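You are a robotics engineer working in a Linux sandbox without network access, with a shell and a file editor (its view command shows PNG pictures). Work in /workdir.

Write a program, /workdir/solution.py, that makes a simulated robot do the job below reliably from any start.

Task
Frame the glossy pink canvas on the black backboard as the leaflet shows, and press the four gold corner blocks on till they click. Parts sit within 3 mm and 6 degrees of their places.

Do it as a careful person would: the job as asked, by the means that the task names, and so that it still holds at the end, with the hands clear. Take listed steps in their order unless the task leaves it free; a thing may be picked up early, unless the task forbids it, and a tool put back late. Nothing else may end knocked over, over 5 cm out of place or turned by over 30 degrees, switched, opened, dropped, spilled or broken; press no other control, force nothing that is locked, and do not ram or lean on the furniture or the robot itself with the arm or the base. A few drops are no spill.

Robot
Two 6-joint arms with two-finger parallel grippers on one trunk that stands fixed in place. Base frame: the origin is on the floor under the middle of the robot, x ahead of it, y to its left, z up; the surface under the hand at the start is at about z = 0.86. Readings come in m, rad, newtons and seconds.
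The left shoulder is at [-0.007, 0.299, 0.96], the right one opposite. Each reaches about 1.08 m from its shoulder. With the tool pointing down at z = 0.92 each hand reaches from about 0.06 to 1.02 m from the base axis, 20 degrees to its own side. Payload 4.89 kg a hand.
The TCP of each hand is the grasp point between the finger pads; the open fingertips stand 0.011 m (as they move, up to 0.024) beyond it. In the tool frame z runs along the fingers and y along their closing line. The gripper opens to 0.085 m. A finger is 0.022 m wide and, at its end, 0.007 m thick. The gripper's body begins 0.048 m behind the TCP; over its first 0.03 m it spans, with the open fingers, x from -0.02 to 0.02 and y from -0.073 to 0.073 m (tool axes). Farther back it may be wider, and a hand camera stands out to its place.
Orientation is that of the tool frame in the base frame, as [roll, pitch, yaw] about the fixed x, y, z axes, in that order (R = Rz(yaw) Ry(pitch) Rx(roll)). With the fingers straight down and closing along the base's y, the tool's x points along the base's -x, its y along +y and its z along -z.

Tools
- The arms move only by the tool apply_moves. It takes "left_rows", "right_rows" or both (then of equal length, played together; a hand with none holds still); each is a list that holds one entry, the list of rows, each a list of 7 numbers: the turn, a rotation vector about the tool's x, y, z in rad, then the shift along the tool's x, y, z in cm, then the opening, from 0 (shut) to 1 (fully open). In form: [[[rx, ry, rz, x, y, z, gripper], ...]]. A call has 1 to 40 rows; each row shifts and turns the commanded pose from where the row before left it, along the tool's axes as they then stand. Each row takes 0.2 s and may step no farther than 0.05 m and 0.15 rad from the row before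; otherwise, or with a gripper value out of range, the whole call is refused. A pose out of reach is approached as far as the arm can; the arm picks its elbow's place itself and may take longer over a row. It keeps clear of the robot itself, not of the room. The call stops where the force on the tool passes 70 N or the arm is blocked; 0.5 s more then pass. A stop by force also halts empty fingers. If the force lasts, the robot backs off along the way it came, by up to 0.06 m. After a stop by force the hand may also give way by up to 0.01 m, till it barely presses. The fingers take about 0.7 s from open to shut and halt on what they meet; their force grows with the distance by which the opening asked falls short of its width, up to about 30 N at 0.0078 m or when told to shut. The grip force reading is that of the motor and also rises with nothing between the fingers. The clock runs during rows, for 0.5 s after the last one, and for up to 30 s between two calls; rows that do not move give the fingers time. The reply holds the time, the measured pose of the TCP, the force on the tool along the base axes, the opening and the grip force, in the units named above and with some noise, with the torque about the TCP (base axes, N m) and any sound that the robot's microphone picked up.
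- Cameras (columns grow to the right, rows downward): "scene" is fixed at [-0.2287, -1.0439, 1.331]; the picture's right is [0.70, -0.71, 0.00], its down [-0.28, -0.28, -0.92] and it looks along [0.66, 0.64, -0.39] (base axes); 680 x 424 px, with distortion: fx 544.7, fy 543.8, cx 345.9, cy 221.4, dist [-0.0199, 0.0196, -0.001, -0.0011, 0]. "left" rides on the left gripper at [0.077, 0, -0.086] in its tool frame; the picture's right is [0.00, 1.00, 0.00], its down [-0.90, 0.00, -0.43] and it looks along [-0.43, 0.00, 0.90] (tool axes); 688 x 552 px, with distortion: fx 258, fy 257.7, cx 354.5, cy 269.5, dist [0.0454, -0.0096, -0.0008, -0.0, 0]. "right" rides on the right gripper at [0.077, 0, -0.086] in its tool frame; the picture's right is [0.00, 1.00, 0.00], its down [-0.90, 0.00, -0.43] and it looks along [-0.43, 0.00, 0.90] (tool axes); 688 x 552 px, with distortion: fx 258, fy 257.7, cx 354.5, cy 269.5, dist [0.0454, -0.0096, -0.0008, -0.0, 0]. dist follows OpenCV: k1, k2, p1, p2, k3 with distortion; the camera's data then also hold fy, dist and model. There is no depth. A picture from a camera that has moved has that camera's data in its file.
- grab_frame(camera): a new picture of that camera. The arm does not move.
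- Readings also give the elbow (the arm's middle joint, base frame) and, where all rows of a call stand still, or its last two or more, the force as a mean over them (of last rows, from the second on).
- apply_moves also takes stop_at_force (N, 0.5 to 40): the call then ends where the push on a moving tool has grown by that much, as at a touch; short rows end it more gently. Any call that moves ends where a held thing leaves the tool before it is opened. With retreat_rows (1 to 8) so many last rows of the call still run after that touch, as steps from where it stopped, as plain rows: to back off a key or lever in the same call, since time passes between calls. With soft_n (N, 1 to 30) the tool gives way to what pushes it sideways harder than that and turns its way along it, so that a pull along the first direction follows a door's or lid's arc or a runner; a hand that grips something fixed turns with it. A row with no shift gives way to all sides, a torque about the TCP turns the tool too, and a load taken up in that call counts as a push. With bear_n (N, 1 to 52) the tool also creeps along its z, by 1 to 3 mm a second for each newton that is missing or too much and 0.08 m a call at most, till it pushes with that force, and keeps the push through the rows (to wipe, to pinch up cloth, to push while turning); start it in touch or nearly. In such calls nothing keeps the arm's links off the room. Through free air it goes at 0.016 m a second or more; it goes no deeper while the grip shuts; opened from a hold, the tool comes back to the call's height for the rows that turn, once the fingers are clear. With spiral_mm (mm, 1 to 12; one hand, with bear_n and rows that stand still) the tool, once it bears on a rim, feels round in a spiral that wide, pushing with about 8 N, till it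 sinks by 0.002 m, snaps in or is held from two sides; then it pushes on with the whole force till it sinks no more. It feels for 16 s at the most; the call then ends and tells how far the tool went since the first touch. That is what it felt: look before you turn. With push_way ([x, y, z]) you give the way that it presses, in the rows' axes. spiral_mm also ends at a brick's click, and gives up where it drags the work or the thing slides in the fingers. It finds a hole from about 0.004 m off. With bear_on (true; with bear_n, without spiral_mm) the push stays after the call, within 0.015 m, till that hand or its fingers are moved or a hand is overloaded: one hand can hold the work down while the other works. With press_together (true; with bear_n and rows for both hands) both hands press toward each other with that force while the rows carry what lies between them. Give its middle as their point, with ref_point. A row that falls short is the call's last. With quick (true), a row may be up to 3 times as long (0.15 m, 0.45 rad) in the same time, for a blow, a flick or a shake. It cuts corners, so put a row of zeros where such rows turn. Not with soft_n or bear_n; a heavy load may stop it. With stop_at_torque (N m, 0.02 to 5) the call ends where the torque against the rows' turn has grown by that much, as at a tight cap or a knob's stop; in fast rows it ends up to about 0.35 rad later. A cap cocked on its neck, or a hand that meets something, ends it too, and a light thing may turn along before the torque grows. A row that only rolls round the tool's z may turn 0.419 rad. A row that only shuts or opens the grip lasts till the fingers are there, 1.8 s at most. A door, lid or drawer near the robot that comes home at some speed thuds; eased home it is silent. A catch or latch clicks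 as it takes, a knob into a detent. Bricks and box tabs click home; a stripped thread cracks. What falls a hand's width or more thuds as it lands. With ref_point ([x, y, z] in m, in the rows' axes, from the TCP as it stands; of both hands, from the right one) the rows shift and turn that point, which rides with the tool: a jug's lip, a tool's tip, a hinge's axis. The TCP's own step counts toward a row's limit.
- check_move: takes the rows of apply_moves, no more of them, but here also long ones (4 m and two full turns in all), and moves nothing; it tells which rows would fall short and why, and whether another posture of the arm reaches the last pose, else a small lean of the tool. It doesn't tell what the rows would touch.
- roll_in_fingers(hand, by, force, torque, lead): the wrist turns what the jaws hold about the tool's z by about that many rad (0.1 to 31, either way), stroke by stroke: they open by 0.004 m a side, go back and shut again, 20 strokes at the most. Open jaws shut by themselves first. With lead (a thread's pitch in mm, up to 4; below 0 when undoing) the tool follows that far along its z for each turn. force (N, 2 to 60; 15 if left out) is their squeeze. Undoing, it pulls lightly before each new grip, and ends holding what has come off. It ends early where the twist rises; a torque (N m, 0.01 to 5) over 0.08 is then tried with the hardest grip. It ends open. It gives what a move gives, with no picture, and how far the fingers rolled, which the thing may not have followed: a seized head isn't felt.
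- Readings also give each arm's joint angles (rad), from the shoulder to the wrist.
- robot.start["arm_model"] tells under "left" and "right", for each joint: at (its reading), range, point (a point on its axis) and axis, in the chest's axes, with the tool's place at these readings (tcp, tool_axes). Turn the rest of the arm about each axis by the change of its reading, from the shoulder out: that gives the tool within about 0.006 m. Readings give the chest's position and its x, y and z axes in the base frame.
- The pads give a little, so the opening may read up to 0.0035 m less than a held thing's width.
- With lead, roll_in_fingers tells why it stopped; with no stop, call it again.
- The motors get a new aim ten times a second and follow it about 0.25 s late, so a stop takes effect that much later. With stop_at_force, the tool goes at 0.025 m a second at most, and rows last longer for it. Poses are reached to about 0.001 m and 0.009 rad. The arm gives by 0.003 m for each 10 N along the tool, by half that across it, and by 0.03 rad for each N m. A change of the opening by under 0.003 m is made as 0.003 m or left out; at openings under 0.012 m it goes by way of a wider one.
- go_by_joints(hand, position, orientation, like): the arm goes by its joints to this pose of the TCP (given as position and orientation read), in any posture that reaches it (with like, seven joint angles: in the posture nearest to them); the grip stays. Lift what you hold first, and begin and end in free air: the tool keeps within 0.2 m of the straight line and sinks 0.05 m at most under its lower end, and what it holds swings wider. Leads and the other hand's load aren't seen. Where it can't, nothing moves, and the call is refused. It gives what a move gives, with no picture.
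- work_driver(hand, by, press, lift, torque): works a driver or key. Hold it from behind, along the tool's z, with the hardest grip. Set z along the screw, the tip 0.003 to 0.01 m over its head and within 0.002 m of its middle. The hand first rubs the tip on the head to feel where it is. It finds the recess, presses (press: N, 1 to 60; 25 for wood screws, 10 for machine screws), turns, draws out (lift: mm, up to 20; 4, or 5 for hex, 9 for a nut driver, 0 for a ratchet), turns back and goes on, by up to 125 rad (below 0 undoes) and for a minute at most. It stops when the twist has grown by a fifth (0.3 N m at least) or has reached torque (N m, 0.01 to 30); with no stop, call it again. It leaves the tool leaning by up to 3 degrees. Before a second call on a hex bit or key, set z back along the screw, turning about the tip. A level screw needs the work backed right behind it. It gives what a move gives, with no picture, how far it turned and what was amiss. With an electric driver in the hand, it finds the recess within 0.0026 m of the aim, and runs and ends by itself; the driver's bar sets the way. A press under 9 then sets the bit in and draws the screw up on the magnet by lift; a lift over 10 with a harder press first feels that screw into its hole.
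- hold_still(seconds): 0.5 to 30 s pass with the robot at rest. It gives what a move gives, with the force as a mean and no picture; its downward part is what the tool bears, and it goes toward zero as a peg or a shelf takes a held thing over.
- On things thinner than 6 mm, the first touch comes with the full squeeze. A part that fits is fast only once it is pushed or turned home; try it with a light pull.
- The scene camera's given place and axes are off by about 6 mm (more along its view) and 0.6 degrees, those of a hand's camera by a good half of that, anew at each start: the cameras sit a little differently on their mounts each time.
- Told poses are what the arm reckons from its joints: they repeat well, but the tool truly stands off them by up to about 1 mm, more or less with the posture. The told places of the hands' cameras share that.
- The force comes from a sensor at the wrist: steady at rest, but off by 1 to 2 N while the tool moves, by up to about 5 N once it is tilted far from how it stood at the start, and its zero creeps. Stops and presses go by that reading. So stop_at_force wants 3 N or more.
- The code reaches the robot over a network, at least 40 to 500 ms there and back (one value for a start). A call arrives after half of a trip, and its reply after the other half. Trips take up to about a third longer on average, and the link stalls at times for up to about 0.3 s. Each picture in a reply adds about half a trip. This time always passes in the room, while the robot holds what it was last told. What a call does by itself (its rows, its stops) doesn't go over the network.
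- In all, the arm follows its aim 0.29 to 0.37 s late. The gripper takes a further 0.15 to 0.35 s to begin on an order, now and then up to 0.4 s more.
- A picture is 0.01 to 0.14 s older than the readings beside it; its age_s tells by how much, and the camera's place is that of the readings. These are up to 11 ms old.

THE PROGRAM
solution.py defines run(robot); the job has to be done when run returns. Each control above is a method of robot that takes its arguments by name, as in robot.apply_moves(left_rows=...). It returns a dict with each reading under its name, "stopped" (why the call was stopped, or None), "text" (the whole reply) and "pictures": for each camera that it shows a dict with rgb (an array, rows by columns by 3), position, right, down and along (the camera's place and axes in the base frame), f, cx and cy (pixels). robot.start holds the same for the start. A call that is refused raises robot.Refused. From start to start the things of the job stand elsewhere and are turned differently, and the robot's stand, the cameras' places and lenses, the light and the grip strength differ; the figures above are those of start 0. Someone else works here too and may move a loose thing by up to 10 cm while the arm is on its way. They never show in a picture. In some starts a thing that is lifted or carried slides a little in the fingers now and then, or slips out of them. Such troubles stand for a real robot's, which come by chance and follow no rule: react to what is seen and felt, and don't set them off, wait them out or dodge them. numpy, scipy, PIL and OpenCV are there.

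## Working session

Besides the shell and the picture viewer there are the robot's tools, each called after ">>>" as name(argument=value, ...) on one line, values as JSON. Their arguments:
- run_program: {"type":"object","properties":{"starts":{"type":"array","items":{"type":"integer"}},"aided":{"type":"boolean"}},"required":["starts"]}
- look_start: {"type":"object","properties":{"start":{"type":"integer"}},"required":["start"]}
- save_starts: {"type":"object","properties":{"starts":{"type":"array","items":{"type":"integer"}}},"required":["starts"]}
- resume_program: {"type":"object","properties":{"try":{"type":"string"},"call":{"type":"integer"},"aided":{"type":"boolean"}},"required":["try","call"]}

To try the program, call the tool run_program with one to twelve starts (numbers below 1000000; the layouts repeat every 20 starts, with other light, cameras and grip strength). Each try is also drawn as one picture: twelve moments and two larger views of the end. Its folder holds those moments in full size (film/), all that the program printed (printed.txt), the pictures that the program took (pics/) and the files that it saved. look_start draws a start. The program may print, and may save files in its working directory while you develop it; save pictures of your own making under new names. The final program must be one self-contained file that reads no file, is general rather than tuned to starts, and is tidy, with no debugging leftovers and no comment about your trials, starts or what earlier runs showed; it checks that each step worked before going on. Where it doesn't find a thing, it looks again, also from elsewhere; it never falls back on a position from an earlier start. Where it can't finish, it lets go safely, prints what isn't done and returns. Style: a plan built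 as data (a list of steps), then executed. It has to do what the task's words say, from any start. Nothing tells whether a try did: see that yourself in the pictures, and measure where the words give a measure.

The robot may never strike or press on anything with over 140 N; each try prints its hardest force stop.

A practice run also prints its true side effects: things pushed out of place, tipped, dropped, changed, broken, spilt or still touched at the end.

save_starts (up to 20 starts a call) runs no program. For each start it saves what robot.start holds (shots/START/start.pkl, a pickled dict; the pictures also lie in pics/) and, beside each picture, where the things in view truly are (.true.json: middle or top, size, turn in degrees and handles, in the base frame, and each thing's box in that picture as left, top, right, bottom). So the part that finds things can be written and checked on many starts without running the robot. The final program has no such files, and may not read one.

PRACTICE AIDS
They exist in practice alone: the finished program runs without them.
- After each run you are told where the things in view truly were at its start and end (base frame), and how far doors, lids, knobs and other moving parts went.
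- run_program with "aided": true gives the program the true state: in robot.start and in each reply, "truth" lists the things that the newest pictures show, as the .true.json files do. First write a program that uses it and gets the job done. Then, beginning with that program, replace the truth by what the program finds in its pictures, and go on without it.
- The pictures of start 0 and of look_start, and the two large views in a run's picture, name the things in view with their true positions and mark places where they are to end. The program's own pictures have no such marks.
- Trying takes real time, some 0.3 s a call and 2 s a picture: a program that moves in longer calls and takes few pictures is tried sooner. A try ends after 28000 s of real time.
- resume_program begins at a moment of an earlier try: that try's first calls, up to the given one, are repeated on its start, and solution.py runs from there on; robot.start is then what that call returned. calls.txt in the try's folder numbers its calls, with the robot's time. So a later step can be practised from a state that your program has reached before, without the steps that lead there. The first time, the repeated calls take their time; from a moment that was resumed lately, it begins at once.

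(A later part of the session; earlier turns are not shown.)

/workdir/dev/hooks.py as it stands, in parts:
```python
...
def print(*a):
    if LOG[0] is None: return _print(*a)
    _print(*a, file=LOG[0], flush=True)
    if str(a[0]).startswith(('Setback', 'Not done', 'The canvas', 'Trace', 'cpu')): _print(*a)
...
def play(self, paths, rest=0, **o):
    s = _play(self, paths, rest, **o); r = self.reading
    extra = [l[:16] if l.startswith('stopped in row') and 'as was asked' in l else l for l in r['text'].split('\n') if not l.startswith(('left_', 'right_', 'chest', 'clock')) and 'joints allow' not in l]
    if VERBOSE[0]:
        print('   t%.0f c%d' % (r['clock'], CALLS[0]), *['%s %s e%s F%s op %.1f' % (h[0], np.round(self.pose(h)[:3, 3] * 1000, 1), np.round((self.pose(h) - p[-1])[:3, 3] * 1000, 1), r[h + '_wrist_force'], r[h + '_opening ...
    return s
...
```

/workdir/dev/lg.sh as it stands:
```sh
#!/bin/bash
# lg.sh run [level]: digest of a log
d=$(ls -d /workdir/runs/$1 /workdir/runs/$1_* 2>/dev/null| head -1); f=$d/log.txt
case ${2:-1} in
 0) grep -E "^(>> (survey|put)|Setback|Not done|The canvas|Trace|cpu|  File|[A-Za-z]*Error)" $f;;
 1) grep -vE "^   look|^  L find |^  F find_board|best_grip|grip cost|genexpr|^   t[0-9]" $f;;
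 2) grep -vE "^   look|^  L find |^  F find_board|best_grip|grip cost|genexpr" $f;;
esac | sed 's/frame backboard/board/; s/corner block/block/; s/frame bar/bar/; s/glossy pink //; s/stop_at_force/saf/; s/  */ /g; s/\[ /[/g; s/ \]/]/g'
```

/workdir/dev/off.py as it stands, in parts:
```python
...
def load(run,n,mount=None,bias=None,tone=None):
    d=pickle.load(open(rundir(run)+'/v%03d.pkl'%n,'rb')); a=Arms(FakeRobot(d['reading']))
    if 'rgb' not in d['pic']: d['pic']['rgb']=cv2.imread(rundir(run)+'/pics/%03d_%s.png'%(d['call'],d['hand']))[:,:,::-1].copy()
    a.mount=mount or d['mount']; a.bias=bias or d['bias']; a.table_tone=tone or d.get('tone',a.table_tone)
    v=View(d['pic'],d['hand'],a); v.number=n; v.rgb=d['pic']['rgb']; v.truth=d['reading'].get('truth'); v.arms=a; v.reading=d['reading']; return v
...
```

```bash
cd /workdir/dev; for s in 2 4 6 5; do echo == $s; grep -B7 -m1 "does not reach" ../runs/012_start$s/log.txt | grep -v "^   look" | cut -c1-420 | tail -5; done; python3 - <<'E'
import pickle
d=pickle.load(open('/workdir/shots/0/start.pkl','rb'))
for h in ('left','right'):
    m=d['arm_model'][h]; print(h, m if not isinstance(m,dict) else {k:v for k,v in m.items()})
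E
```

```text
== 2
   t310 c164 r [ 360.6 -420.8 1178.4] e[ 0.6 -0.8 -1.6] F[-0.6, 0.3, 0.1] op 29.1
>> best_grip [ 672.7 -133.3  869.1] rpy[ -8.8  82.6 143.1] t310 call 164
   grip cost 0.1 [ 656.8 -124.8  893.4] rpy[180.   -7.3 152. ] [0.002 0.    0.021] 0.036000000000000004 0.1s
   t315 c165 l [ 633.1  -69.8 1179. ] e[-33.8  60.3 196.3] F[0.2, -0.2, -0.1] op 36.4 left hand out of reach, approached as far as the arm can: row 16 (row 16: joint 3 at its end (1 is at the shoulder); short by 0.03 m and 0.017 rad)
Setback while trying to set the near right block: the left hand does not reach its place.
== 4
>> pick [ 402.4 -477.6  859.5] rpy[-0.4 -0.  -1. ] t294 call 140
>> best_grip [ 402.4 -477.6  859.5] rpy[-0.4 -0.  -1. ] t294 call 140
   grip cost 12.6 [ 363.1 -476.6  921.4] rpy[180.   22.9 179. ] [-0.03    0.      0.0355] 0.034 0.0s
   t299 c141 r [ 326.9 -454.1 1004.2] e[-1.2 21.9 -0.2] F[0.3, 0.1, -0.6] op 34.4 right hand out of reach, approached as far as the arm can: row 15 (row 15: the arm would meet the robot's body; short by 0.022 m and 0.105 rad)
Setback while trying to set the right bar: the right hand does not reach its place.
== 6
   t442 c202 r [ 360.6 -418.8 1180.4] e[0.6 1.2 0.4] F[0.1, 0.2, -0.3] op 0.0
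>> best_grip [ 703.4 -146.7  870.9] rpy[-40.8  86.5  64.6] t442 call 202
   grip cost 0.4 [ 698.2 -127.5  893.7] rpy[180.   -2.7 105.4] [0.002 0.    0.021] 0.036000000000000004 0.2s
   t447 c203 l [ 661.7  -71.2 1179.9] e[-37.6  60.4 196.4] F[0.1, -0.4, 0.4] op 36.4 left hand out of reach, approached as far as the arm can: row 17 (row 17: joint 3 at its end (1 is at the shoulder); short by 0.033 m and 0.07 rad)
Setback while trying to set the far right block: the left hand does not reach its place.
== 5
   t413 c206 r [652.2 159.5 932.5] e[ 0.6 -0.5 15.6] F[0.2, -0.8, 0.9] op 30.8 stop_at_force stopped in row 2
   t415 c207 r [652.2 159.4 932.4] e[ 0.  -0.1 -0.1] F[0.4, -0.7, 0.2] op 47.2
   t416 c208 r [652.2 142.3 979.6] e[ 0.2 -0.2  0.1] F[0.4, -0.7, -0.3] op 47.2
   t420 c209 r [ 651.1  142.9 1198.9] e[291.1 562.9  18.9] F[0.4, -0.4, -0.1] op 47.2 right hand out of reach, approached as far as the arm can: row 12 (row 12: joint 3 at its end (1 is at the shoulder); short by 0.002 m and 0.052 rad)
Setback while trying to clear the hands: the right hand does not reach its place.
left {'at': [0.50423, 0.12898, 0.0, 1.38474, 1.51407, 1.56975, 0.50527], 'range': [[-2.96706, 2.96706], [-1.65806, 1.95477], [0.0, 0.0], [0.03491, 2.86234], [-1.15192, 4.76475], [-2.96706, 2.96706], [-3.05433, 3.05433]], 'point': [[0.06, 0.42, 0.0], [-0.0067, 0.2992, 0.0], [-0.0067, 0.2992, 0.0], [0.1045, 0.3875, 0.4215], [0.4472, 0.1984, 0.4438], [0.3858, 0.0872, 0.4438], [0.4734, 0.0388, 0.3439]], 'axis': [[0.0, 0.0, -1.0], [0.4831, 0.8756, 0.0], [0.0, 0.0, 0.0], [0.4831, 0.8756, 0.0], [-0.4831, -0.8756, 0.0], [0.8756, -0.4831, 0.0004], [0.0001, 0.0011, 1.0]], 'slides': [False, False, False, False, False, False, False], 'tcp': [0.4733, 0.0386, 0.2018], 'tool_axes': [[-1.0, -0.0012, 0.0001], [-0.0012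, 1.0, -0.0011], [-0.0001, -0.0011, -1.0]]}
right {'at': [-0.40614, -0.24208, 0.0, 1.75894, 1.51547, 1.5701, -0.40631], 'range': [[-2.96706, 2.96706], [-1.65806, 1.95477], [0.0, 0.0], [0.03491, 2.86234], [-1.15192, 4.76475], [-2.96706, 2.96706], [-3.05433, 3.05433]], 'point': [[0.06, -0.42, 0.0], [0.1145, -0.2932, 0.0], [0.1145, -0.2932, 0.0], [-0.0309, -0.3733, 0.4126], [0.3287, -0.5279, 0.4337], [0.3789, -0.4113, 0.4337], [0.4707, -0.4507, 0.3336]], 'axis': [[0.0, 0.0, 1.0], [0.395, 0.9187, 0.0], [0.0, 0.0, 0.0], [0.395, 0.9187, 0.0], [-0.395, -0.9187, 0.0], [-0.9187, 0.395, 0.0014], [-0.001, 0.0011, -1.0]], 'slides': [False, False, False, False, False, False, False], 'tcp': [0.4705, -0.4505, 0.1915], 'tool_axes': [[-1.0, -0.0003, 0.001], [-0.0003, 1.0, 0.0011], [-0.001, 0.0011, -1.0]]}
```

```bash
cd /workdir/dev; ./lg.sh 012_start5 2 | grep -B14 -A8 -m1 "^Setback" | cut -c1-200; echo; ./lg.sh 012_start7 2 | grep -B7 -A4 "^Setback" | cut -c1-200; ./lg.sh 012_start7 1 | grep -A9 "^>> survey" | sed -n 12,21p | cut -c1-150;  python3 - <<'E'
import pickle
for s in (0,3,7,12):
    d=pickle.load(open(f'/workdir/shots/{s}/start.pkl','rb')); print(d['chest position'],d['chest axes'][0],d['arm_model']['left']['point'][0])
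E
```

```text
 L regard block [76] 0.78 n78 [388.3 -24.7 889.] rpy[-0.1 -0.3 -97.1] moved 1.5 0.1 err [-0.6 0.4 3.5] T 83.0 1
 F sight_board board [76] 0.86 n277 [490.6 53.8 861.3] rpy[0.1 -0.1 -7.1] err [0.5 -0.2 1.3] T -7.0 0
 t366 c193 r [390.1 -26.6 954.2] e[0.3 -0.1 -0.4] F[-1.9, 0.8, 0.3] op 30.0 saf
 L regard block [77] 0.77 n78 [388.3 -25.1 887.6] rpy[-0.3 0.3 -97.3] moved 0.9 0.2 err [-0.5 0.8 3.1] T 83.0 1
 F sight_board board [77] 0.88 n283 [490.3 53.7 860.2] rpy[0.2 -0.1 -7.] err [0.3 -0.3 0.2] T -7.0 0
 t368 c195 r [389.8 -26.5 953.2] e[-0.5 0.2 21.4] F[-0.1, 0.2, -0.6] op 30.0 saf stopped in row 3
 t372 c196 r [391.7 -26.4 938.7] e[1.9 0.1 -14.5] F[0.0, -0.2, 0.6] op 30.0 bear_n spiral_mm the right tool went since the first touch: [0.0014, -0.0003, -0.0143] heard: snap stopped in row 10 (right 
 L regard block [78] 0.74 n80 [385.3 -24.8 870.8] rpy[-5.4 -0.1 -97.] moved 4.4 4.7 err [-2. 0.9 1.2] T 83.0 0
 F sight_board board [78] 0.89 n203 [491.6 54.4 860.5] rpy[0. -0.1 -6.8] err [0.6 0.4 0.5] T -7.0 0
 t375 c198 r [391.6 -26.4 954.9] e[-0.1 0. -2.8] F[0.8, 0.5, -8.0] op 30.0
 t377 c199 r [384.8 -31.4 1004.2] e[-1.2 -0.6 2.3] F[0.8, -0.4, -8.0] op 30.8
 L regard block [79] 0.49 n90 [361.2 -30.7 948.] rpy[-19.7 -0.4 -96.5] moved 20.8 14.3 err [-7.2 0.4 11.8] T 84.0 16
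 F sight_board board [79] 0.28 n308 [490.6 49.9 859.3] rpy[-0.2 -0. -8.4] err [22.6 2.9 -35.7] T -7.0 16
 L sight_board board [79] 0.37 n291 [486.1 41.6 858.5] rpy[-0.3 1.2 -4.9] moved 9.4 3.7 err [18.4 -5.3 -36.5] T -7.0 16
Setback while trying to set the near right block: the backboard is not where it was.
>> free_hands t377 call 200
>> put_down right t377 call 200
 t385 c201 r [492.2 -199.7 993.8] e[0.6 0.3 0.9] F[-0.2, 0.2, 0.0] op 30.8 heard: pop
 t390 c202 r [492.3 -200.3 932.9] e[0.7 -0.3 16.] F[0.3, -0.5, 0.9] op 30.8 saf stopped in row 2
 t400 c203 r [732.8 158.6 994.7] e[1.2 -1.4 1.8] F[0.2, -0.7, -0.3] op 30.8
 t405 c204 r [731.1 159.1 932.5] e[-0.5 -0.9 15.6] F[0.6, -0.5, 0.9] op 30.8 saf stopped in row 2
 t408 c205 r [651.6 160.4 992.4] e[0. 0.4 -0.5] F[0.8, -0.4, -0.1] op 30.8
 t413 c206 r [652.2 159.5 932.5] e[0.6 -0.5 15.6] F[0.2, -0.8, 0.9] op 30.8 saf stopped in row 2

 t248 c122 r [454.3 -195.8 1007.4] e[-0.6 -0.5 -1.1] F[-0.1, 0.2, 0.1] op 34.1
 L sight bar [51] 0.78 n116 [455.1 -194.9 859.4] rpy[-0.2 -0.1 -0.3] moved 0.7 0.2 err [0. 0.2 -0.6] T 0.0 0
 t250 c124 r [454.5 -194.8 959.4] e[-0.3 -0.1 0.6] F[-0.2, 0.1, 0.2] op 34.1
 L sight bar [52] 0.82 n116 [455.4 -194.7 859.6] rpy[-0.2 -0.3 -0.4] moved 0.4 0.2 err [0.2 0.4 -0.4] T 0.0 0
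 t251 c126 r [455.8 -194.1 948.6] e[0.8 0.4 -0.2] F[-0.1, 0.2, 0.3] op 34.1
 t254 c127 r [454.7 -195.1 918.3] e[-0.4 -0.6 -0.5] F[-0.1, 0.2, 0.4] op 34.1 saf
 t255 c128 r [454.7 -195.2 918.4] e[0. -0.1 0.1] F[-0.3, 0.0, 0.7] op 17.9
Setback while trying to set the near bar: stopped in row 3 (right hand): the held thing left the tool; the commanded pose is now the measured one.
>> free_hands t257 call 129
 t258 c130 r [454.1 -195.3 1008.7] e[-0.3 -0.2 0.1] F[0.3, 0.1, -0.7] op 0.0
 t262 c131 r [360.4 -419.7 1180.2] e[0.4 0.3 0.2] F[0.2, 0.3, 0.4] op 0.0
>> survey t262 call 131
--
 t645 c334 l [466.6 219. 966.2] e[-0.7 0.1 -0.8] F[1.1, 0.7, -0.4] op 20.0
 L regard block [128] 0.77 n71 [466.8 221.9 932.4] rpy[-0.2 34.3 -90.3] moved 1.9 0.5 err [0.9 -0.1 1.9] T 90.0 33
 t652 c336 r [465.9 126.6 1073.5] e[-1. -0.5 2.2] F[-1.7, -0.7, 0.5] op 50.1
 t653 c337 r [466.8 163.7 1017.5] e[-0.1 -0.1 -0.2] F[-1.9, 0.1, 0.2] op 50.1
 L regard block [130, 129] 0.59 n87 [467.3 222.4 931.6] rpy[-0.3 33.6 -90.2] moved 1.0 0.7 err [1.4 0.6 1.3] T 90.0 33
 L hand_over block [129] 0.66 n67 [467.4 222.7 930.9] rpy[-0.6 33.6 -90.1] moved 0.7 0.5 err [1.7 0.9 0.7] T 90.0 33
 t657 c340 r [467.9 176.3 1000.2] e[-0.2 -8.7 12.4] F[-1.5, -0.8, -0.4] op 50.1 saf stopped in row 1
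Setback while trying to set the near left block: the right hand does not get at the block.
>> free_hands t657 call 340
 t659 c341 r [468.4 148.9 1041.8] e[0.4 0.7 0.2] F[-1.9, 0.0, 0.3] op 50.1
 t664 c342 r [360.1 -418.7 1183.9] e[0.1 1.3 3.9] F[0.2, 0.5, 0.0] op 50.1
>> put_down left t664 call 342
>> survey t262 call 131
 loose bar [453.8 -192.9 859.3] rpy[-0.1 -0. -0.2] err [-0.2 0.1 -0.7] T 0.0 0
 loose bar [481.5 -296.4 860.2] rpy[-0. -0.1 174.4] err [-0.5 -0.4 0.2] T -5.0 0
 loose block [607.7 453.7 868.6] rpy[-9.3 80.8 -138.3] err [-1. -1.2 0.1] T 51.0 84
 loose block [615.6 -55.3 869.7] rpy[10.4 83.7 20.3] err [1.5 0.5 -0.2] T -170.0 84
 loose block [388.6 389.7 869.3] rpy[31.7 83.2 27.7] err [1.9 1.7 -0.8] T 176.0 84
 loose block [665.1 27.8 870.4] rpy[-27.7 86.8 26.8] err [-0.4 -0. -1.2] T -124.0 84
 loose holder [566.8 241.1 859.6] rpy[-0. 0. 89.8] 
 loose painting block [412.9 231.6 858.6] rpy[0.1 -0.2 83.2] 
>> lay_canvas t293 call 159
[-0.0, -0.0001, 0.9603] [1.0, 0.0004, 0.0] [0.06, 0.42, 0.0]
[0.0, -0.0001, 0.96] [1.0, 0.0004, 0.0] [0.06, 0.42, 0.0]
[0.0, 0.0001, 0.96] [1.0, 0.0, 0.0] [0.06, 0.42, 0.0]
[0.0, 0.0001, 0.9599] [1.0, 0.0, 0.0] [0.06, 0.42, 0.0]
```

```bash
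cd /workdir/dev; sed -i 's/l\[:16\] if/l[:17] if/' hooks.py; grep -B40 -m1 "does not get at" ../runs/012_start7/log.txt | grep -E "grip cost|regard|L sight" | tail -7 | cut -c1-170; grep -B16 -m1 "^Setback" ../runs/012_start8/log.txt | grep -v "best_grip" | cut -c1-190;  grep -E "L sight corner|loose corner" ../runs/012_start8/log.txt | tail -12 | cut -c1-170; for s in 1 2 4 5 6 7 8 9; do echo == $s $(grep -c "L regard" ../runs/012_start$s/log.txt); grep -E "L regard" ../runs/012_start$s/log.txt | awk '{for(i=1;i<=NF;i++) if($i=="moved" && ($(i+1)>3 || $(i+2)>3)) print}' | sed 's/  */ /g' | cut -c1-150; done
```

```text
   grip cost 6.5 [588.1 435.2 892.8] rpy[-171.4   13.8 -128.9] [0.002 0.    0.021] 0.036000000000000004 0.1s
  L sight corner block [125] 0.75 n109 [608.4 453.  868.8] rpy[   9.5   82.8 -120.4] moved 1.0 3.4 err [-0.7 -1.7 -0.6] T 51.0 84
   grip cost 6.3 [588.1 434.1 892.1] rpy[-171.4   15.8 -129.9] [0.002 0.    0.021] 0.036000000000000004 0.1s
  L sight corner block [126] 0.78 n109 [608.3 453.8 870.7] rpy[  18.1   84.5 -110.9] moved 2.1 2.1 err [-0.6 -1.2  0.3] T 51.0 84
  L regard corner block [127] 0.77 n71 [597.1 448.  909.6] rpy[ 53.5  79.3 -79.2] moved 1.6 1.7 err [-1.3 -1.6  0.8] T 97.0 83
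  L regard corner block [128] 0.77 n71 [466.8 221.9 932.4] rpy[ -0.2  34.3 -90.3] moved 1.9 0.5 err [ 0.9 -0.1  1.9] T 90.0 33
  L regard corner block [130, 129] 0.59 n87 [467.3 222.4 931.6] rpy[ -0.3  33.6 -90.2] moved 1.0 0.7 err [1.4 0.6 1.3] T 90.0 33
>> pick [540.7 332.  875.3] rpy[-37.3  86.5 119.8] t658 call 309
   t663 c310 r [ 362.8 -419.4 1181. ] e[2.8 0.6 1. ] F[0.2, 0.9, 1.0] op 0.0
   grip cost 6.2 [515.7 346.4 897.8] rpy[-171.4    8.6  157.2] [0.002 0.    0.025] 0.036000000000000004 0.1s
   t666 c311 l [508.8 363.4 986.9] e[ 0.2 -0.6  1.1] F[0.2, 0.4, 0.9] op 36.1
   look 114 left call 312
  L sight corner block [114] 0.74 n127 [540.5 332.3 874.6] rpy[-48.4  86.5 109.9] moved 0.8 1.3 err [-1.   0.8 -2.3] T 102.0 90
   grip cost 6.9 [515.1 346.3 896.8] rpy[-171.4    9.1  158.4] [0.002 0.    0.025] 0.036000000000000004 0.1s
   t668 c313 l [511.7 354.9 935.5] e[ 0.2  0.7 -0.4] F[0.1, 0.5, 0.9] op 36.1
   look 115 left call 314
  L sight corner block [115] 0.73 n124 [541.9 331.3 873.2] rpy[-93.8  88.4  65.3] moved 2.2 2.7 err [ 0.3 -0.6 -4.9] T 102.0 90
   t670 c315 l [513.6 351.2 925.6] e[-0.2  0.3 -0.5] F[0.0, 0.2, 0.3] op 36.1
   t673 c316 l [516.9 344.9 896.7] e[ 0.4 -0.1 -0.1] F[-0.4, -0.5, 2.3] op 36.4 stop_at_force
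   t678 c317 l [516.1 345.9 897.2] e[-0.8  1.   0.5] F[0.0, 0.1, 3.4] op 25.2
   t680 c318 l [516.1 345.5 896.1] e[ 0.  -0.4 -1.1] F[0.2, -0.1, 1.0] op 35.3
Setback while trying to set the near left block: the fingers did not close on the corner block.
  L sight corner block [102] 0.68 n108 [549.6 376.5 865.9] rpy[ -9.8  81.  123.4] moved 1.3 0.6 err [ 0.3  1.  -2.7] T -47.0 84
  L sight corner block [114] 0.74 n127 [540.5 332.3 874.6] rpy[-48.4  86.5 109.9] moved 0.8 1.3 err [-1.   0.8 -2.3] T 102.0 90
  L sight corner block [115] 0.73 n124 [541.9 331.3 873.2] rpy[-93.8  88.4  65.3] moved 2.2 2.7 err [ 0.3 -0.6 -4.9] T 102.0 90
   loose corner block [542.8 335.7 875.5] rpy[-40.6  87.2 118.1] err [ 0.3  1.  -1.4] T 143.0 90
  L sight corner block [134] 0.70 n108 [542.2 335.5 873.8] rpy[-20.2  87.2 139. ] moved 1.8 1.1 err [-0.4  0.6 -2.9] T 143.0 90
  L sight corner block [135] 0.74 n108 [542.3 334.9 874.2] rpy[ -1.4  88.3 157. ] moved 0.8 1.5 err [-0.2  0.3 -2.9] T 143.0 90
   loose corner block [543.9 338.3 876.1] rpy[-40.8  86.7 118.2] err [ 0.3  0.5 -0.6] T 141.0 90
  L sight corner block [154] 0.76 n108 [542.8 338.4 875.2] rpy[-24.2  87.1 134.8] moved 1.5 1.0 err [-0.8  0.6 -1.5] T 141.0 90
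  L sight corner block [155] 0.75 n108 [542.9 337.9 874.8] rpy[ -2.4  88.2 156.2] moved 0.6 1.5 err [-0.6  0.3 -2.3] T 141.0 90
   loose corner block [544.3 340.5 875.6] rpy[-29.1  87.2 129.1] err [-0.2  1.  -1.2] T 143.0 90
  L sight corner block [174] 0.68 n110 [543.7 340.2 875.6] rpy[-109.6   89.3   48.6] moved 0.6 2.8 err [-0.8  0.8 -2.5] T 143.0 90
  L sight corner block [175] 0.71 n108 [544.4 339.9 875.3] rpy[-152.3   89.2    6.2] moved 0.9 0.6 err [-0.1  0.3 -3. ] T 143.0 90
== 1 52
 L regard corner block [83, 82] 0.60 n161 [495.4 228. 941.9] rpy[ -0.4 44.1 -90.4] moved 4.0 0.4 err [-0.5 -1.9 3.4] T 90.0 45
 L regard corner block [84] 0.66 n78 [ 571.1 -102.3 932.2] rpy[-3.7 0.3 0.2] moved 3.4 3.6 err [-0.8 1.5 0.6] T -180.0 1
 L regard corner block [93] 0.81 n60 [527.6 184.4 917.2] rpy[103. 81.4 101.3] moved 5.4 9.0 err [ 0.1 0.6 -0.8] T -88.0 90
== 2 21
 L regard frame bar [64] 0.92 n71 [ 451.8 -197. 882.2] rpy[-0.2 1.6 -1.9] moved 3.2 1.9 err [0.4 0.1 0.2] T -2.0 2
== 4 15
== 5 30
 L regard corner block [70] 0.81 n53 [557.9 230.8 907.1] rpy[-0.2 74.1 50.3] moved 2.5 3.3 err [ 0.3 -0.1 -0.1] T -128.0 73
 L regard corner block [78] 0.74 n80 [385.3 -24.8 870.8] rpy[ -5.4 -0.1 -97. ] moved 4.4 4.7 err [-2. 0.9 1.2] T 83.0 0
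 L regard corner block [79] 0.49 n90 [361.2 -30.7 948. ] rpy[-19.7 -0.4 -96.5] moved 20.8 14.3 err [-7.2 0.4 11.8] T 84.0 16
== 6 28
 L regard corner block [68] 0.68 n86 [482.6 236.3 911.4] rpy[ 1. 85.4 -157.4] moved 3.2 2.3 err [-0.8 0.9 0.7] T 23.0 84
== 7 61
 L regard corner block [89] 0.83 n53 [380.1 389.8 908.3] rpy[ 0.8 84.7 -3.4] moved 5.2 7.6 err [ 1.4 0.6 -1. ] T 176.0 84
 L regard corner block [104] 0.77 n50 [467.3 231. 939. ] rpy[ 0.4 47.4 -89.3] moved 3.5 1.3 err [0.3 1. 0.3] T 91.0 47
 L regard corner block [116] 0.82 n55 [466.4 232.4 939.8] rpy[ -0.3 48.8 -90. ] moved 4.6 2.3 err [-0.4 -0.1 0.6] T 90.0 48
 L regard corner block [160] 0.71 n82 [348.4 86.9 877.4] rpy[ -3.9 0.2 -89.3] moved 8.0 3.9 err [-4.6 1.8 6.8] T 91.0 1
 L regard corner block [161] 0.74 n80 [350.9 90.4 938.2] rpy[ 0.2 0.2 -89.2] moved 9.1 4.0 err [0.7 0.3 1.7] T 91.0 2
== 8 54
 L regard frame bar [57] 0.91 n54 [318.4 23. 874.5] rpy[ -0.5 -8. -89. ] moved 10.0 8.0 err [ 0.6 11.2 5.3] T -88.0 1
 L regard frame bar [58] 0.88 n53 [315.8 22.4 929.9] rpy[ -0.1 1.4 -89.1] moved 7.8 9.2 err [ 0.8 6.8 -2.1] T -89.0 0
 L regard frame bar [60] 0.86 n61 [319.4 21.8 886. ] rpy[ -0.2 -3. -89. ] moved 7.0 3.3 err [ 1.5 16. 0.9] T -89.0 1
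 L regard frame bar [63] 0.84 n65 [322.8 16.2 880.8] rpy[ 0.6 -2. -88. ] moved 3.4 1.3 err [ 1.5 22. -2.2] T -88.0 2
 L regard frame bar [64] 0.97 n51 [315.1 -6.4 943.6] rpy[ -0.2 -1.5 -88.1] moved 21.3 0.7 err [ 1.2 0.1 -1.4] T -88.0 2
 L regard corner block [79] 0.71 n79 [636. 181.7 919.3] rpy[-175.6 83.9 40.6] moved 3.8 4.1 err [ 0.1 -1. -1.7] T -145.0 97
 L regard corner block [91] 0.68 n79 [647.6 243.3 918.4] rpy[-179.5 83.4 22.1] moved 3.3 3.6 err [-0.7 -0.1 -1.9] T -163.0 98
== 9 55
 L regard frame bar [64] 0.84 n59 [ 434.9 -128.7 886.6] rpy[ 0.2 -5.4 -5. ] moved 9.8 5.4 err [-12.2 0.5 1.5] T -5.0 1
 L regard frame bar [65] 0.96 n51 [ 445.2 -134.3 951.1] rpy[ 0.1 -0.8 -4.8] moved 10.2 4.6 err [-0.1 -0.3 0.1] T -4.0 1
 L regard corner block [74] 0.77 n78 [650.7 153.4 919.8] rpy[-176.3 84.6 -26.4] moved 4.0 3.0 err [-1.8 0.6 -1.9] T 165.0 98
 L regard corner block [99] 0.71 n80 [460.4 400. 907.4] rpy[ 1.2 82.3 -103.7] moved 3.9 3.8 err [-0.9 -2.3 -1.8] T 75.0 84
```

```bash
cd /workdir/dev; wc -l *.py; cat p1_geom.py
```

```text
    26 e1.py
    26 e2.py
    54 e3.py
    27 e4.py
    37 e5.py
    42 e6.py
    91 e7.py
    22 e8.py
    41 hooks.py
    54 hooks2.py
    21 m1.py
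    21 m2.py
    14 m3.py
    20 m4.py
    30 m5.py
    15 m6.py
    13 m7.py
    14 m8.py
    12 m9.py
    67 meas.py
    10 mont.py
    40 off.py
   616 old_p4_v1.py
   196 p1_geom.py
   178 p2_vision.py
   123 p2b_find.py
    92 p3_arms.py
   707 p4_job.py
    11 t1.py
     7 t2.py
    18 t3.py
    53 xbase.py
  2698 total
"""Frames the canvas: canvas on the riser, four bars on their dowels, four corner blocks on their pins."""
import itertools
import re
from dataclasses import dataclass
from functools import cached_property, lru_cache
from typing import Callable, NamedTuple

import cv2
import numpy as np
from scipy import ndimage
from scipy.spatial.transform import Rotation

HANDS = ("left", "right")
OTHER = {"left": "right", "right": "left"}
SIDE = {"left": 1, "right": -1}
TABLE = 0.86
FULL_OPENING = 0.085
QUARTER = np.pi / 2
X, Y, Z = np.eye(3)
DOWN = np.diag([-1.0, 1.0, -1.0])
ITSELF = np.eye(4)


class Setback(Exception):
    """A step did not come out as it should."""


# ---------------------------------------------------------------- poses

def turn(vector):
    return Rotation.from_rotvec(vector).as_matrix()


def unit(vector):
    return vector / norm(vector)


def rotvec(matrix):
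    return Rotation.from_matrix(matrix[:3, :3]).as_rotvec()


def pose(place=(0, 0, 0), axes=np.eye(3)):
    out = np.eye(4)
    out[:3, :3], out[:3, 3] = axes, place
    return out


def flat(x, y, z, yaw):
    return pose((x, y, z), turn(Z * yaw))


def carry(frame, points):
    return points @ frame[:3, :3].T + frame[:3, 3]


def inverse(frame):
    return pose(-frame[:3, :3].T @ frame[:3, 3], frame[:3, :3].T)


def nudged(frame, change):
    """The frame shifted and turned along its own axes."""
    return frame @ pose(change[:3], turn(change[3:]))


def shifted(frame, shift):
    """The frame shifted along the base axes."""
    return pose(shift) @ frame


def at_height(frame, z):
    return shifted(frame, Z * (z - frame[2, 3]))


def yaw_of(frame):
    return np.arctan2(frame[1, 0], frame[0, 0])


def wrapped(angle, period=2 * np.pi):
    return (angle + period / 2) % period - period / 2


def norm(vector):
    return np.linalg.norm(vector, axis=-1)


def ramp(value, low, high):
    return np.clip((value - low) / (high - low), 0, 1)


def gap(a, b):
    return norm(a[:3, 3] - b[:3, 3])


def pointing(heading, tilt=0.0, lean=0.0):
    """Tool axes: fingers down, camera behind, then tilted toward the heading and leaned sideways."""
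    return turn(Z * heading) @ turn(-Y * tilt) @ turn(X * lean) @ DOWN


def swing_and_heading(frame):
    """Splits the tool's axes into a heading and the shortest swing away from straight down."""
    axis = np.cross(-Z, frame[:3, 2])
    swing = axis / max(norm(axis), 1e-9) * np.arctan2(norm(axis), -frame[2, 2])
    return swing, yaw_of(turn(-swing) @ frame[:3, :3] @ DOWN)


# ---------------------------------------------------------------- shapes

def slab(length, width, foot, top, x=0.0, y=0.0):
    return (x - length / 2, y - width / 2, foot), (x + length / 2, y + width / 2, top)


class Shape:
    """A part made of boxes, with points sampled along their edges."""

    def __init__(self, boxes, step=0.005):
        self.boxes = np.array(boxes, float)
        points, along, faces, widths = [], [], [], []
        axes = np.eye(3)
        for box, a, (i, j) in itertools.product(self.boxes, range(3), itertools.product((0, 1), repeat=2)):
            b, c = (a + 1) % 3, (a + 2) % 3
            size = box[1] - box[0]
            count = int(size[a] / step)
            for k in range(count):
                point = box[0] + size * (axes[a] * (k + 1) / (count + 1) + axes[b] * i + axes[c] * j)
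                points.append(point)
                along.append(axes[a])
                faces.append((axes[b] * (2 * i - 1), axes[c] * (2 * j - 1)))
                widths.append((size[c], size[b]))
        self.points, self.along, self.faces, self.widths = map(np.array, (points, along, faces, widths))

    def hides(self, points, eye, margin):
        """Which points lie behind this shape, seen from the eye (all in the shape's frame)."""
        way = eye - points
        way[np.abs(way) < 1e-9] = 1e-9
        a = (self.boxes[:, :1] - margin - points) / way
        b = (self.boxes[:, 1:] + margin - points) / way
        enter, leave = np.minimum(a, b).max(2), np.maximum(a, b).min(2)
        return ((enter < leave) & (leave > 0) & (enter < 1)).any(0)

    @cached_property
    def skin(self):
        """Points all over the boxes' faces."""
        points = []
        for low, high in self.boxes:
            counts = np.ceil((high - low) / np.clip(min(high - low) / 2, 0.004, 0.016)).astype(int) + 1
            lattice = np.array(list(itertools.product(*map(np.linspace, low, high, counts))))
            points.append(lattice[((lattice == low) | (lattice == high)).any(1)])
        return np.concatenate(points)

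    def distance(self, points):
        outside = np.maximum(self.boxes[:, :1] - points, points - self.boxes[:, 1:])
        return (norm(np.maximum(outside, 0)) + np.minimum(outside.max(2), 0)).min(0)


BOARD_TOP, LEDGE, RISER_TOP, PIN_TOP, DOWEL_TOP, PIN_RING = 0.0085, 0.0225, 0.032, 0.0235, 0.0205, 0.091
CANVAS_SIDE, CANVAS_HEIGHT, STAND_HEIGHT = 0.15, 0.018, 0.03
BAR_LENGTH, BAR_WIDTH, BAR_HEIGHT = 0.161, 0.018, 0.046
SHAFT, SHAFT_LENGTH, CAP, BLOCK_HEIGHT = 0.02, 0.046, 0.03, 0.054

BOARD = Shape([slab(0.204, 0.204, 0, BOARD_TOP), slab(0.1, 0.1, BOARD_TOP, LEDGE),
               slab(0.075, 0.075, LEDGE, RISER_TOP)])
CANVAS = Shape([slab(CANVAS_SIDE, CANVAS_SIDE, 0, CANVAS_HEIGHT)])
STAND = Shape([slab(0.1, 0.1, 0, STAND_HEIGHT)])
BAR = Shape([slab(BAR_LENGTH, BAR_WIDTH, 0, BAR_HEIGHT)], 0.003)
BLOCK = Shape([slab(SHAFT, SHAFT, 0, SHAFT_LENGTH), slab(CAP, CAP, SHAFT_LENGTH, BLOCK_HEIGHT)], 0.0025)
HOLDER = Shape([slab(0.208, 0.04, 0, 0.008)] + [slab(0.006, 0.006, 0.008, 0.02, x) for x in (-0.078, -0.026, 0.026, 0.078)],
               0.0125)


def tip_reach(opening):
    """How far the fingertips stand beyond the TCP; they swing on an arc."""
    return np.sqrt(0.057 ** 2 - (opening / 2 - 0.0055) ** 2) - 0.033


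@lru_cache(maxsize=None)
def gripper_shape(opening):
    tip, half = tip_reach(opening), opening / 2
    boxes = [((-0.035, -0.035, -0.22), (0.035, 0.035, -0.08)), ((-0.02, -0.04, -0.08), (0.02, 0.04, -0.048)),
             ((-0.06, -0.02, -0.11), (-0.03, 0.02, -0.07))]
    for side in (1, -1):
        for x, inner, outer, back, front in ((0.011, half, half + 0.0075, tip - 0.037, tip),
                                             (0.008, half, half + 0.014, tip - 0.037, tip - 0.005),
                                             (0.013, half, half + 0.021, tip - 0.045, tip - 0.033),
                                             (0.02, half / 2, half + 0.033, -0.045, tip - 0.042),
                                             (0.02, half / 2, 0.056 + 0.4 * half, -0.09, -0.045)):
            y = sorted((side * inner, side * outer))
            boxes.append(((-x, y[0], back), (x, y[1], front)))
    return Shape(boxes, 1.0)


CAMERA = np.array([0.077, 0.0, -0.086])
CAMERA_CASE = Shape([(CAMERA - (0.04, 0.014, 0.03), CAMERA + 0.014)], 1.0)


def hand_points(opening):
    return np.concatenate([gripper_shape(opening).skin, CAMERA_CASE.skin])
```

```bash
cd /workdir/dev; cat p3_arms.py; cat build.sh
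```

```text
# ---------------------------------------------------------------- arms

class Arms:
    """Both arms, moved by poses in the base frame."""

    def __init__(self, robot):
        self.robot, self.reading, self.snapped = robot, robot.start, False
        self.mount = {hand: np.zeros(6) for hand in HANDS}
        self.bias = {hand: np.zeros(3) for hand in HANDS}
        self.table_tone = {hand: np.zeros(3, np.float32) for hand in HANDS}
        self.grip = {hand: self.opening(hand) for hand in HANDS}

    def pose(self, hand):
        axes = Rotation.from_euler("xyz", self.reading[hand + "_orientation"]).as_matrix()
        return pose(self.reading[hand + "_position"] + self.bias[hand], axes)

    def opening(self, hand):
        return float(np.clip(self.reading[hand + "_opening"], 0, FULL_OPENING))

    def force(self, hand):
        return np.array(self.reading.get(hand + "_mean force", self.reading[hand + "_wrist_force"]))

    def look(self, hand):
        reply = self.robot.grab_frame(camera=hand)
        self.reading = {**self.reading, **reply}
        return View(reply["pictures"][hand], hand, self)

    def path(self, hand, goals, step):
        """Poses from the tool's through the goals; the heading never passes through the wrist's stop."""
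        poses = [self.pose(hand)]
        for goal in goals:
            here = poses[-1]
            (swing, heading), (last_swing, last_heading) = swing_and_heading(here), swing_and_heading(goal)
            angle = np.hypot(norm(last_swing - swing), last_heading - heading)
            count = int(max(gap(here, goal) / step, angle / 0.12)) + 1
            for t in np.arange(1, count + 1) / count:
                axes = turn(swing + t * (last_swing - swing)) @ pointing(heading + t * (last_heading - heading))
                poses.append(pose(here[:3, 3] + t * (goal[:3, 3] - here[:3, 3]), axes))
        return poses

    def rows(self, hand, poses):
        steps = [inverse(a) @ b for a, b in zip(poses, poses[1:])]
        opening = min(1.0, self.grip[hand] / FULL_OPENING)
        return [[*map(float, rotvec(s)), *map(float, s[:3, 3] * 100), opening] for s in steps]

    def play(self, paths, rest=0, **options):
        """Runs the paths together; gives the reason of a stop. Only a move that feels its way may stop."""
        count = max(map(len, paths.values())) + rest
        rows = {hand: self.rows(hand, poses + poses[-1:] * (count - len(poses))) for hand, poses in paths.items()}
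        for first in range(0, count - 1, 40):
            try:
                self.reading = self.robot.apply_moves(
                    **{hand + "_rows": [rows[hand][first:first + 40]] for hand in rows}, **options)
            except self.robot.Refused as refusal:
                raise Setback(f"a move was refused ({refusal})") from refusal
            self.snapped |= bool(re.search("heard.*(snap|click)", self.reading["text"]))
            if self.reading["stopped"] and not options:
                raise Setback(self.reading["stopped"])
            if self.reading["stopped"]:
                return self.reading["stopped"]
        return None

    def move(self, hand, *goals, step=0.04, **options):
        return self.play({hand: self.path(hand, goals, step)}, **options)

    def move_both(self, goals, step=0.04, **options):
        return self.play({hand: self.path(hand, [goal], step) for hand, goal in goals.items()}, **options)

    def feel(self, hand, goal, force=5):
        """Goes slowly toward the goal till it is there or touches; gives the way that is left."""
        self.move(hand, goal, step=0.003, stop_at_force=force)
        return gap(self.pose(hand), goal)

    def bear(self, hand, force, **options):
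        self.play({hand: [self.pose(hand)]}, rest=10, bear_n=force, **options)

    def back_off(self, hand, distance):
        self.move(hand, self.pose(hand) @ pose(-Z * distance), step=0.015)

    def set_grip(self, hand, opening):
        self.grip[hand] = opening
        self.play({hand: [self.pose(hand)]}, rest=1)
        return self.opening(hand)


def eye_on(target, distance, heading, tilt=0.0, above=0.2):
    """The tool's pose at which its camera sees the target at that distance, a little above the picture's middle."""
    axes = pointing(heading, tilt)
    sight = np.array([-np.sin(0.443 - above), 0, np.cos(0.443 - above)])
    return pose(target - axes @ (CAMERA + sight * distance), axes)
#!/bin/bash
# build.sh file... : library + given pieces -> solution.py
cd /workdir/dev; L="p1_geom.py p2_vision.py"; [ -f p2b_find.py ] && L="$L p2b_find.py"
cat $L p3_arms.py "$@" > ../solution.py; python3 -m py_compile ../solution.py
```

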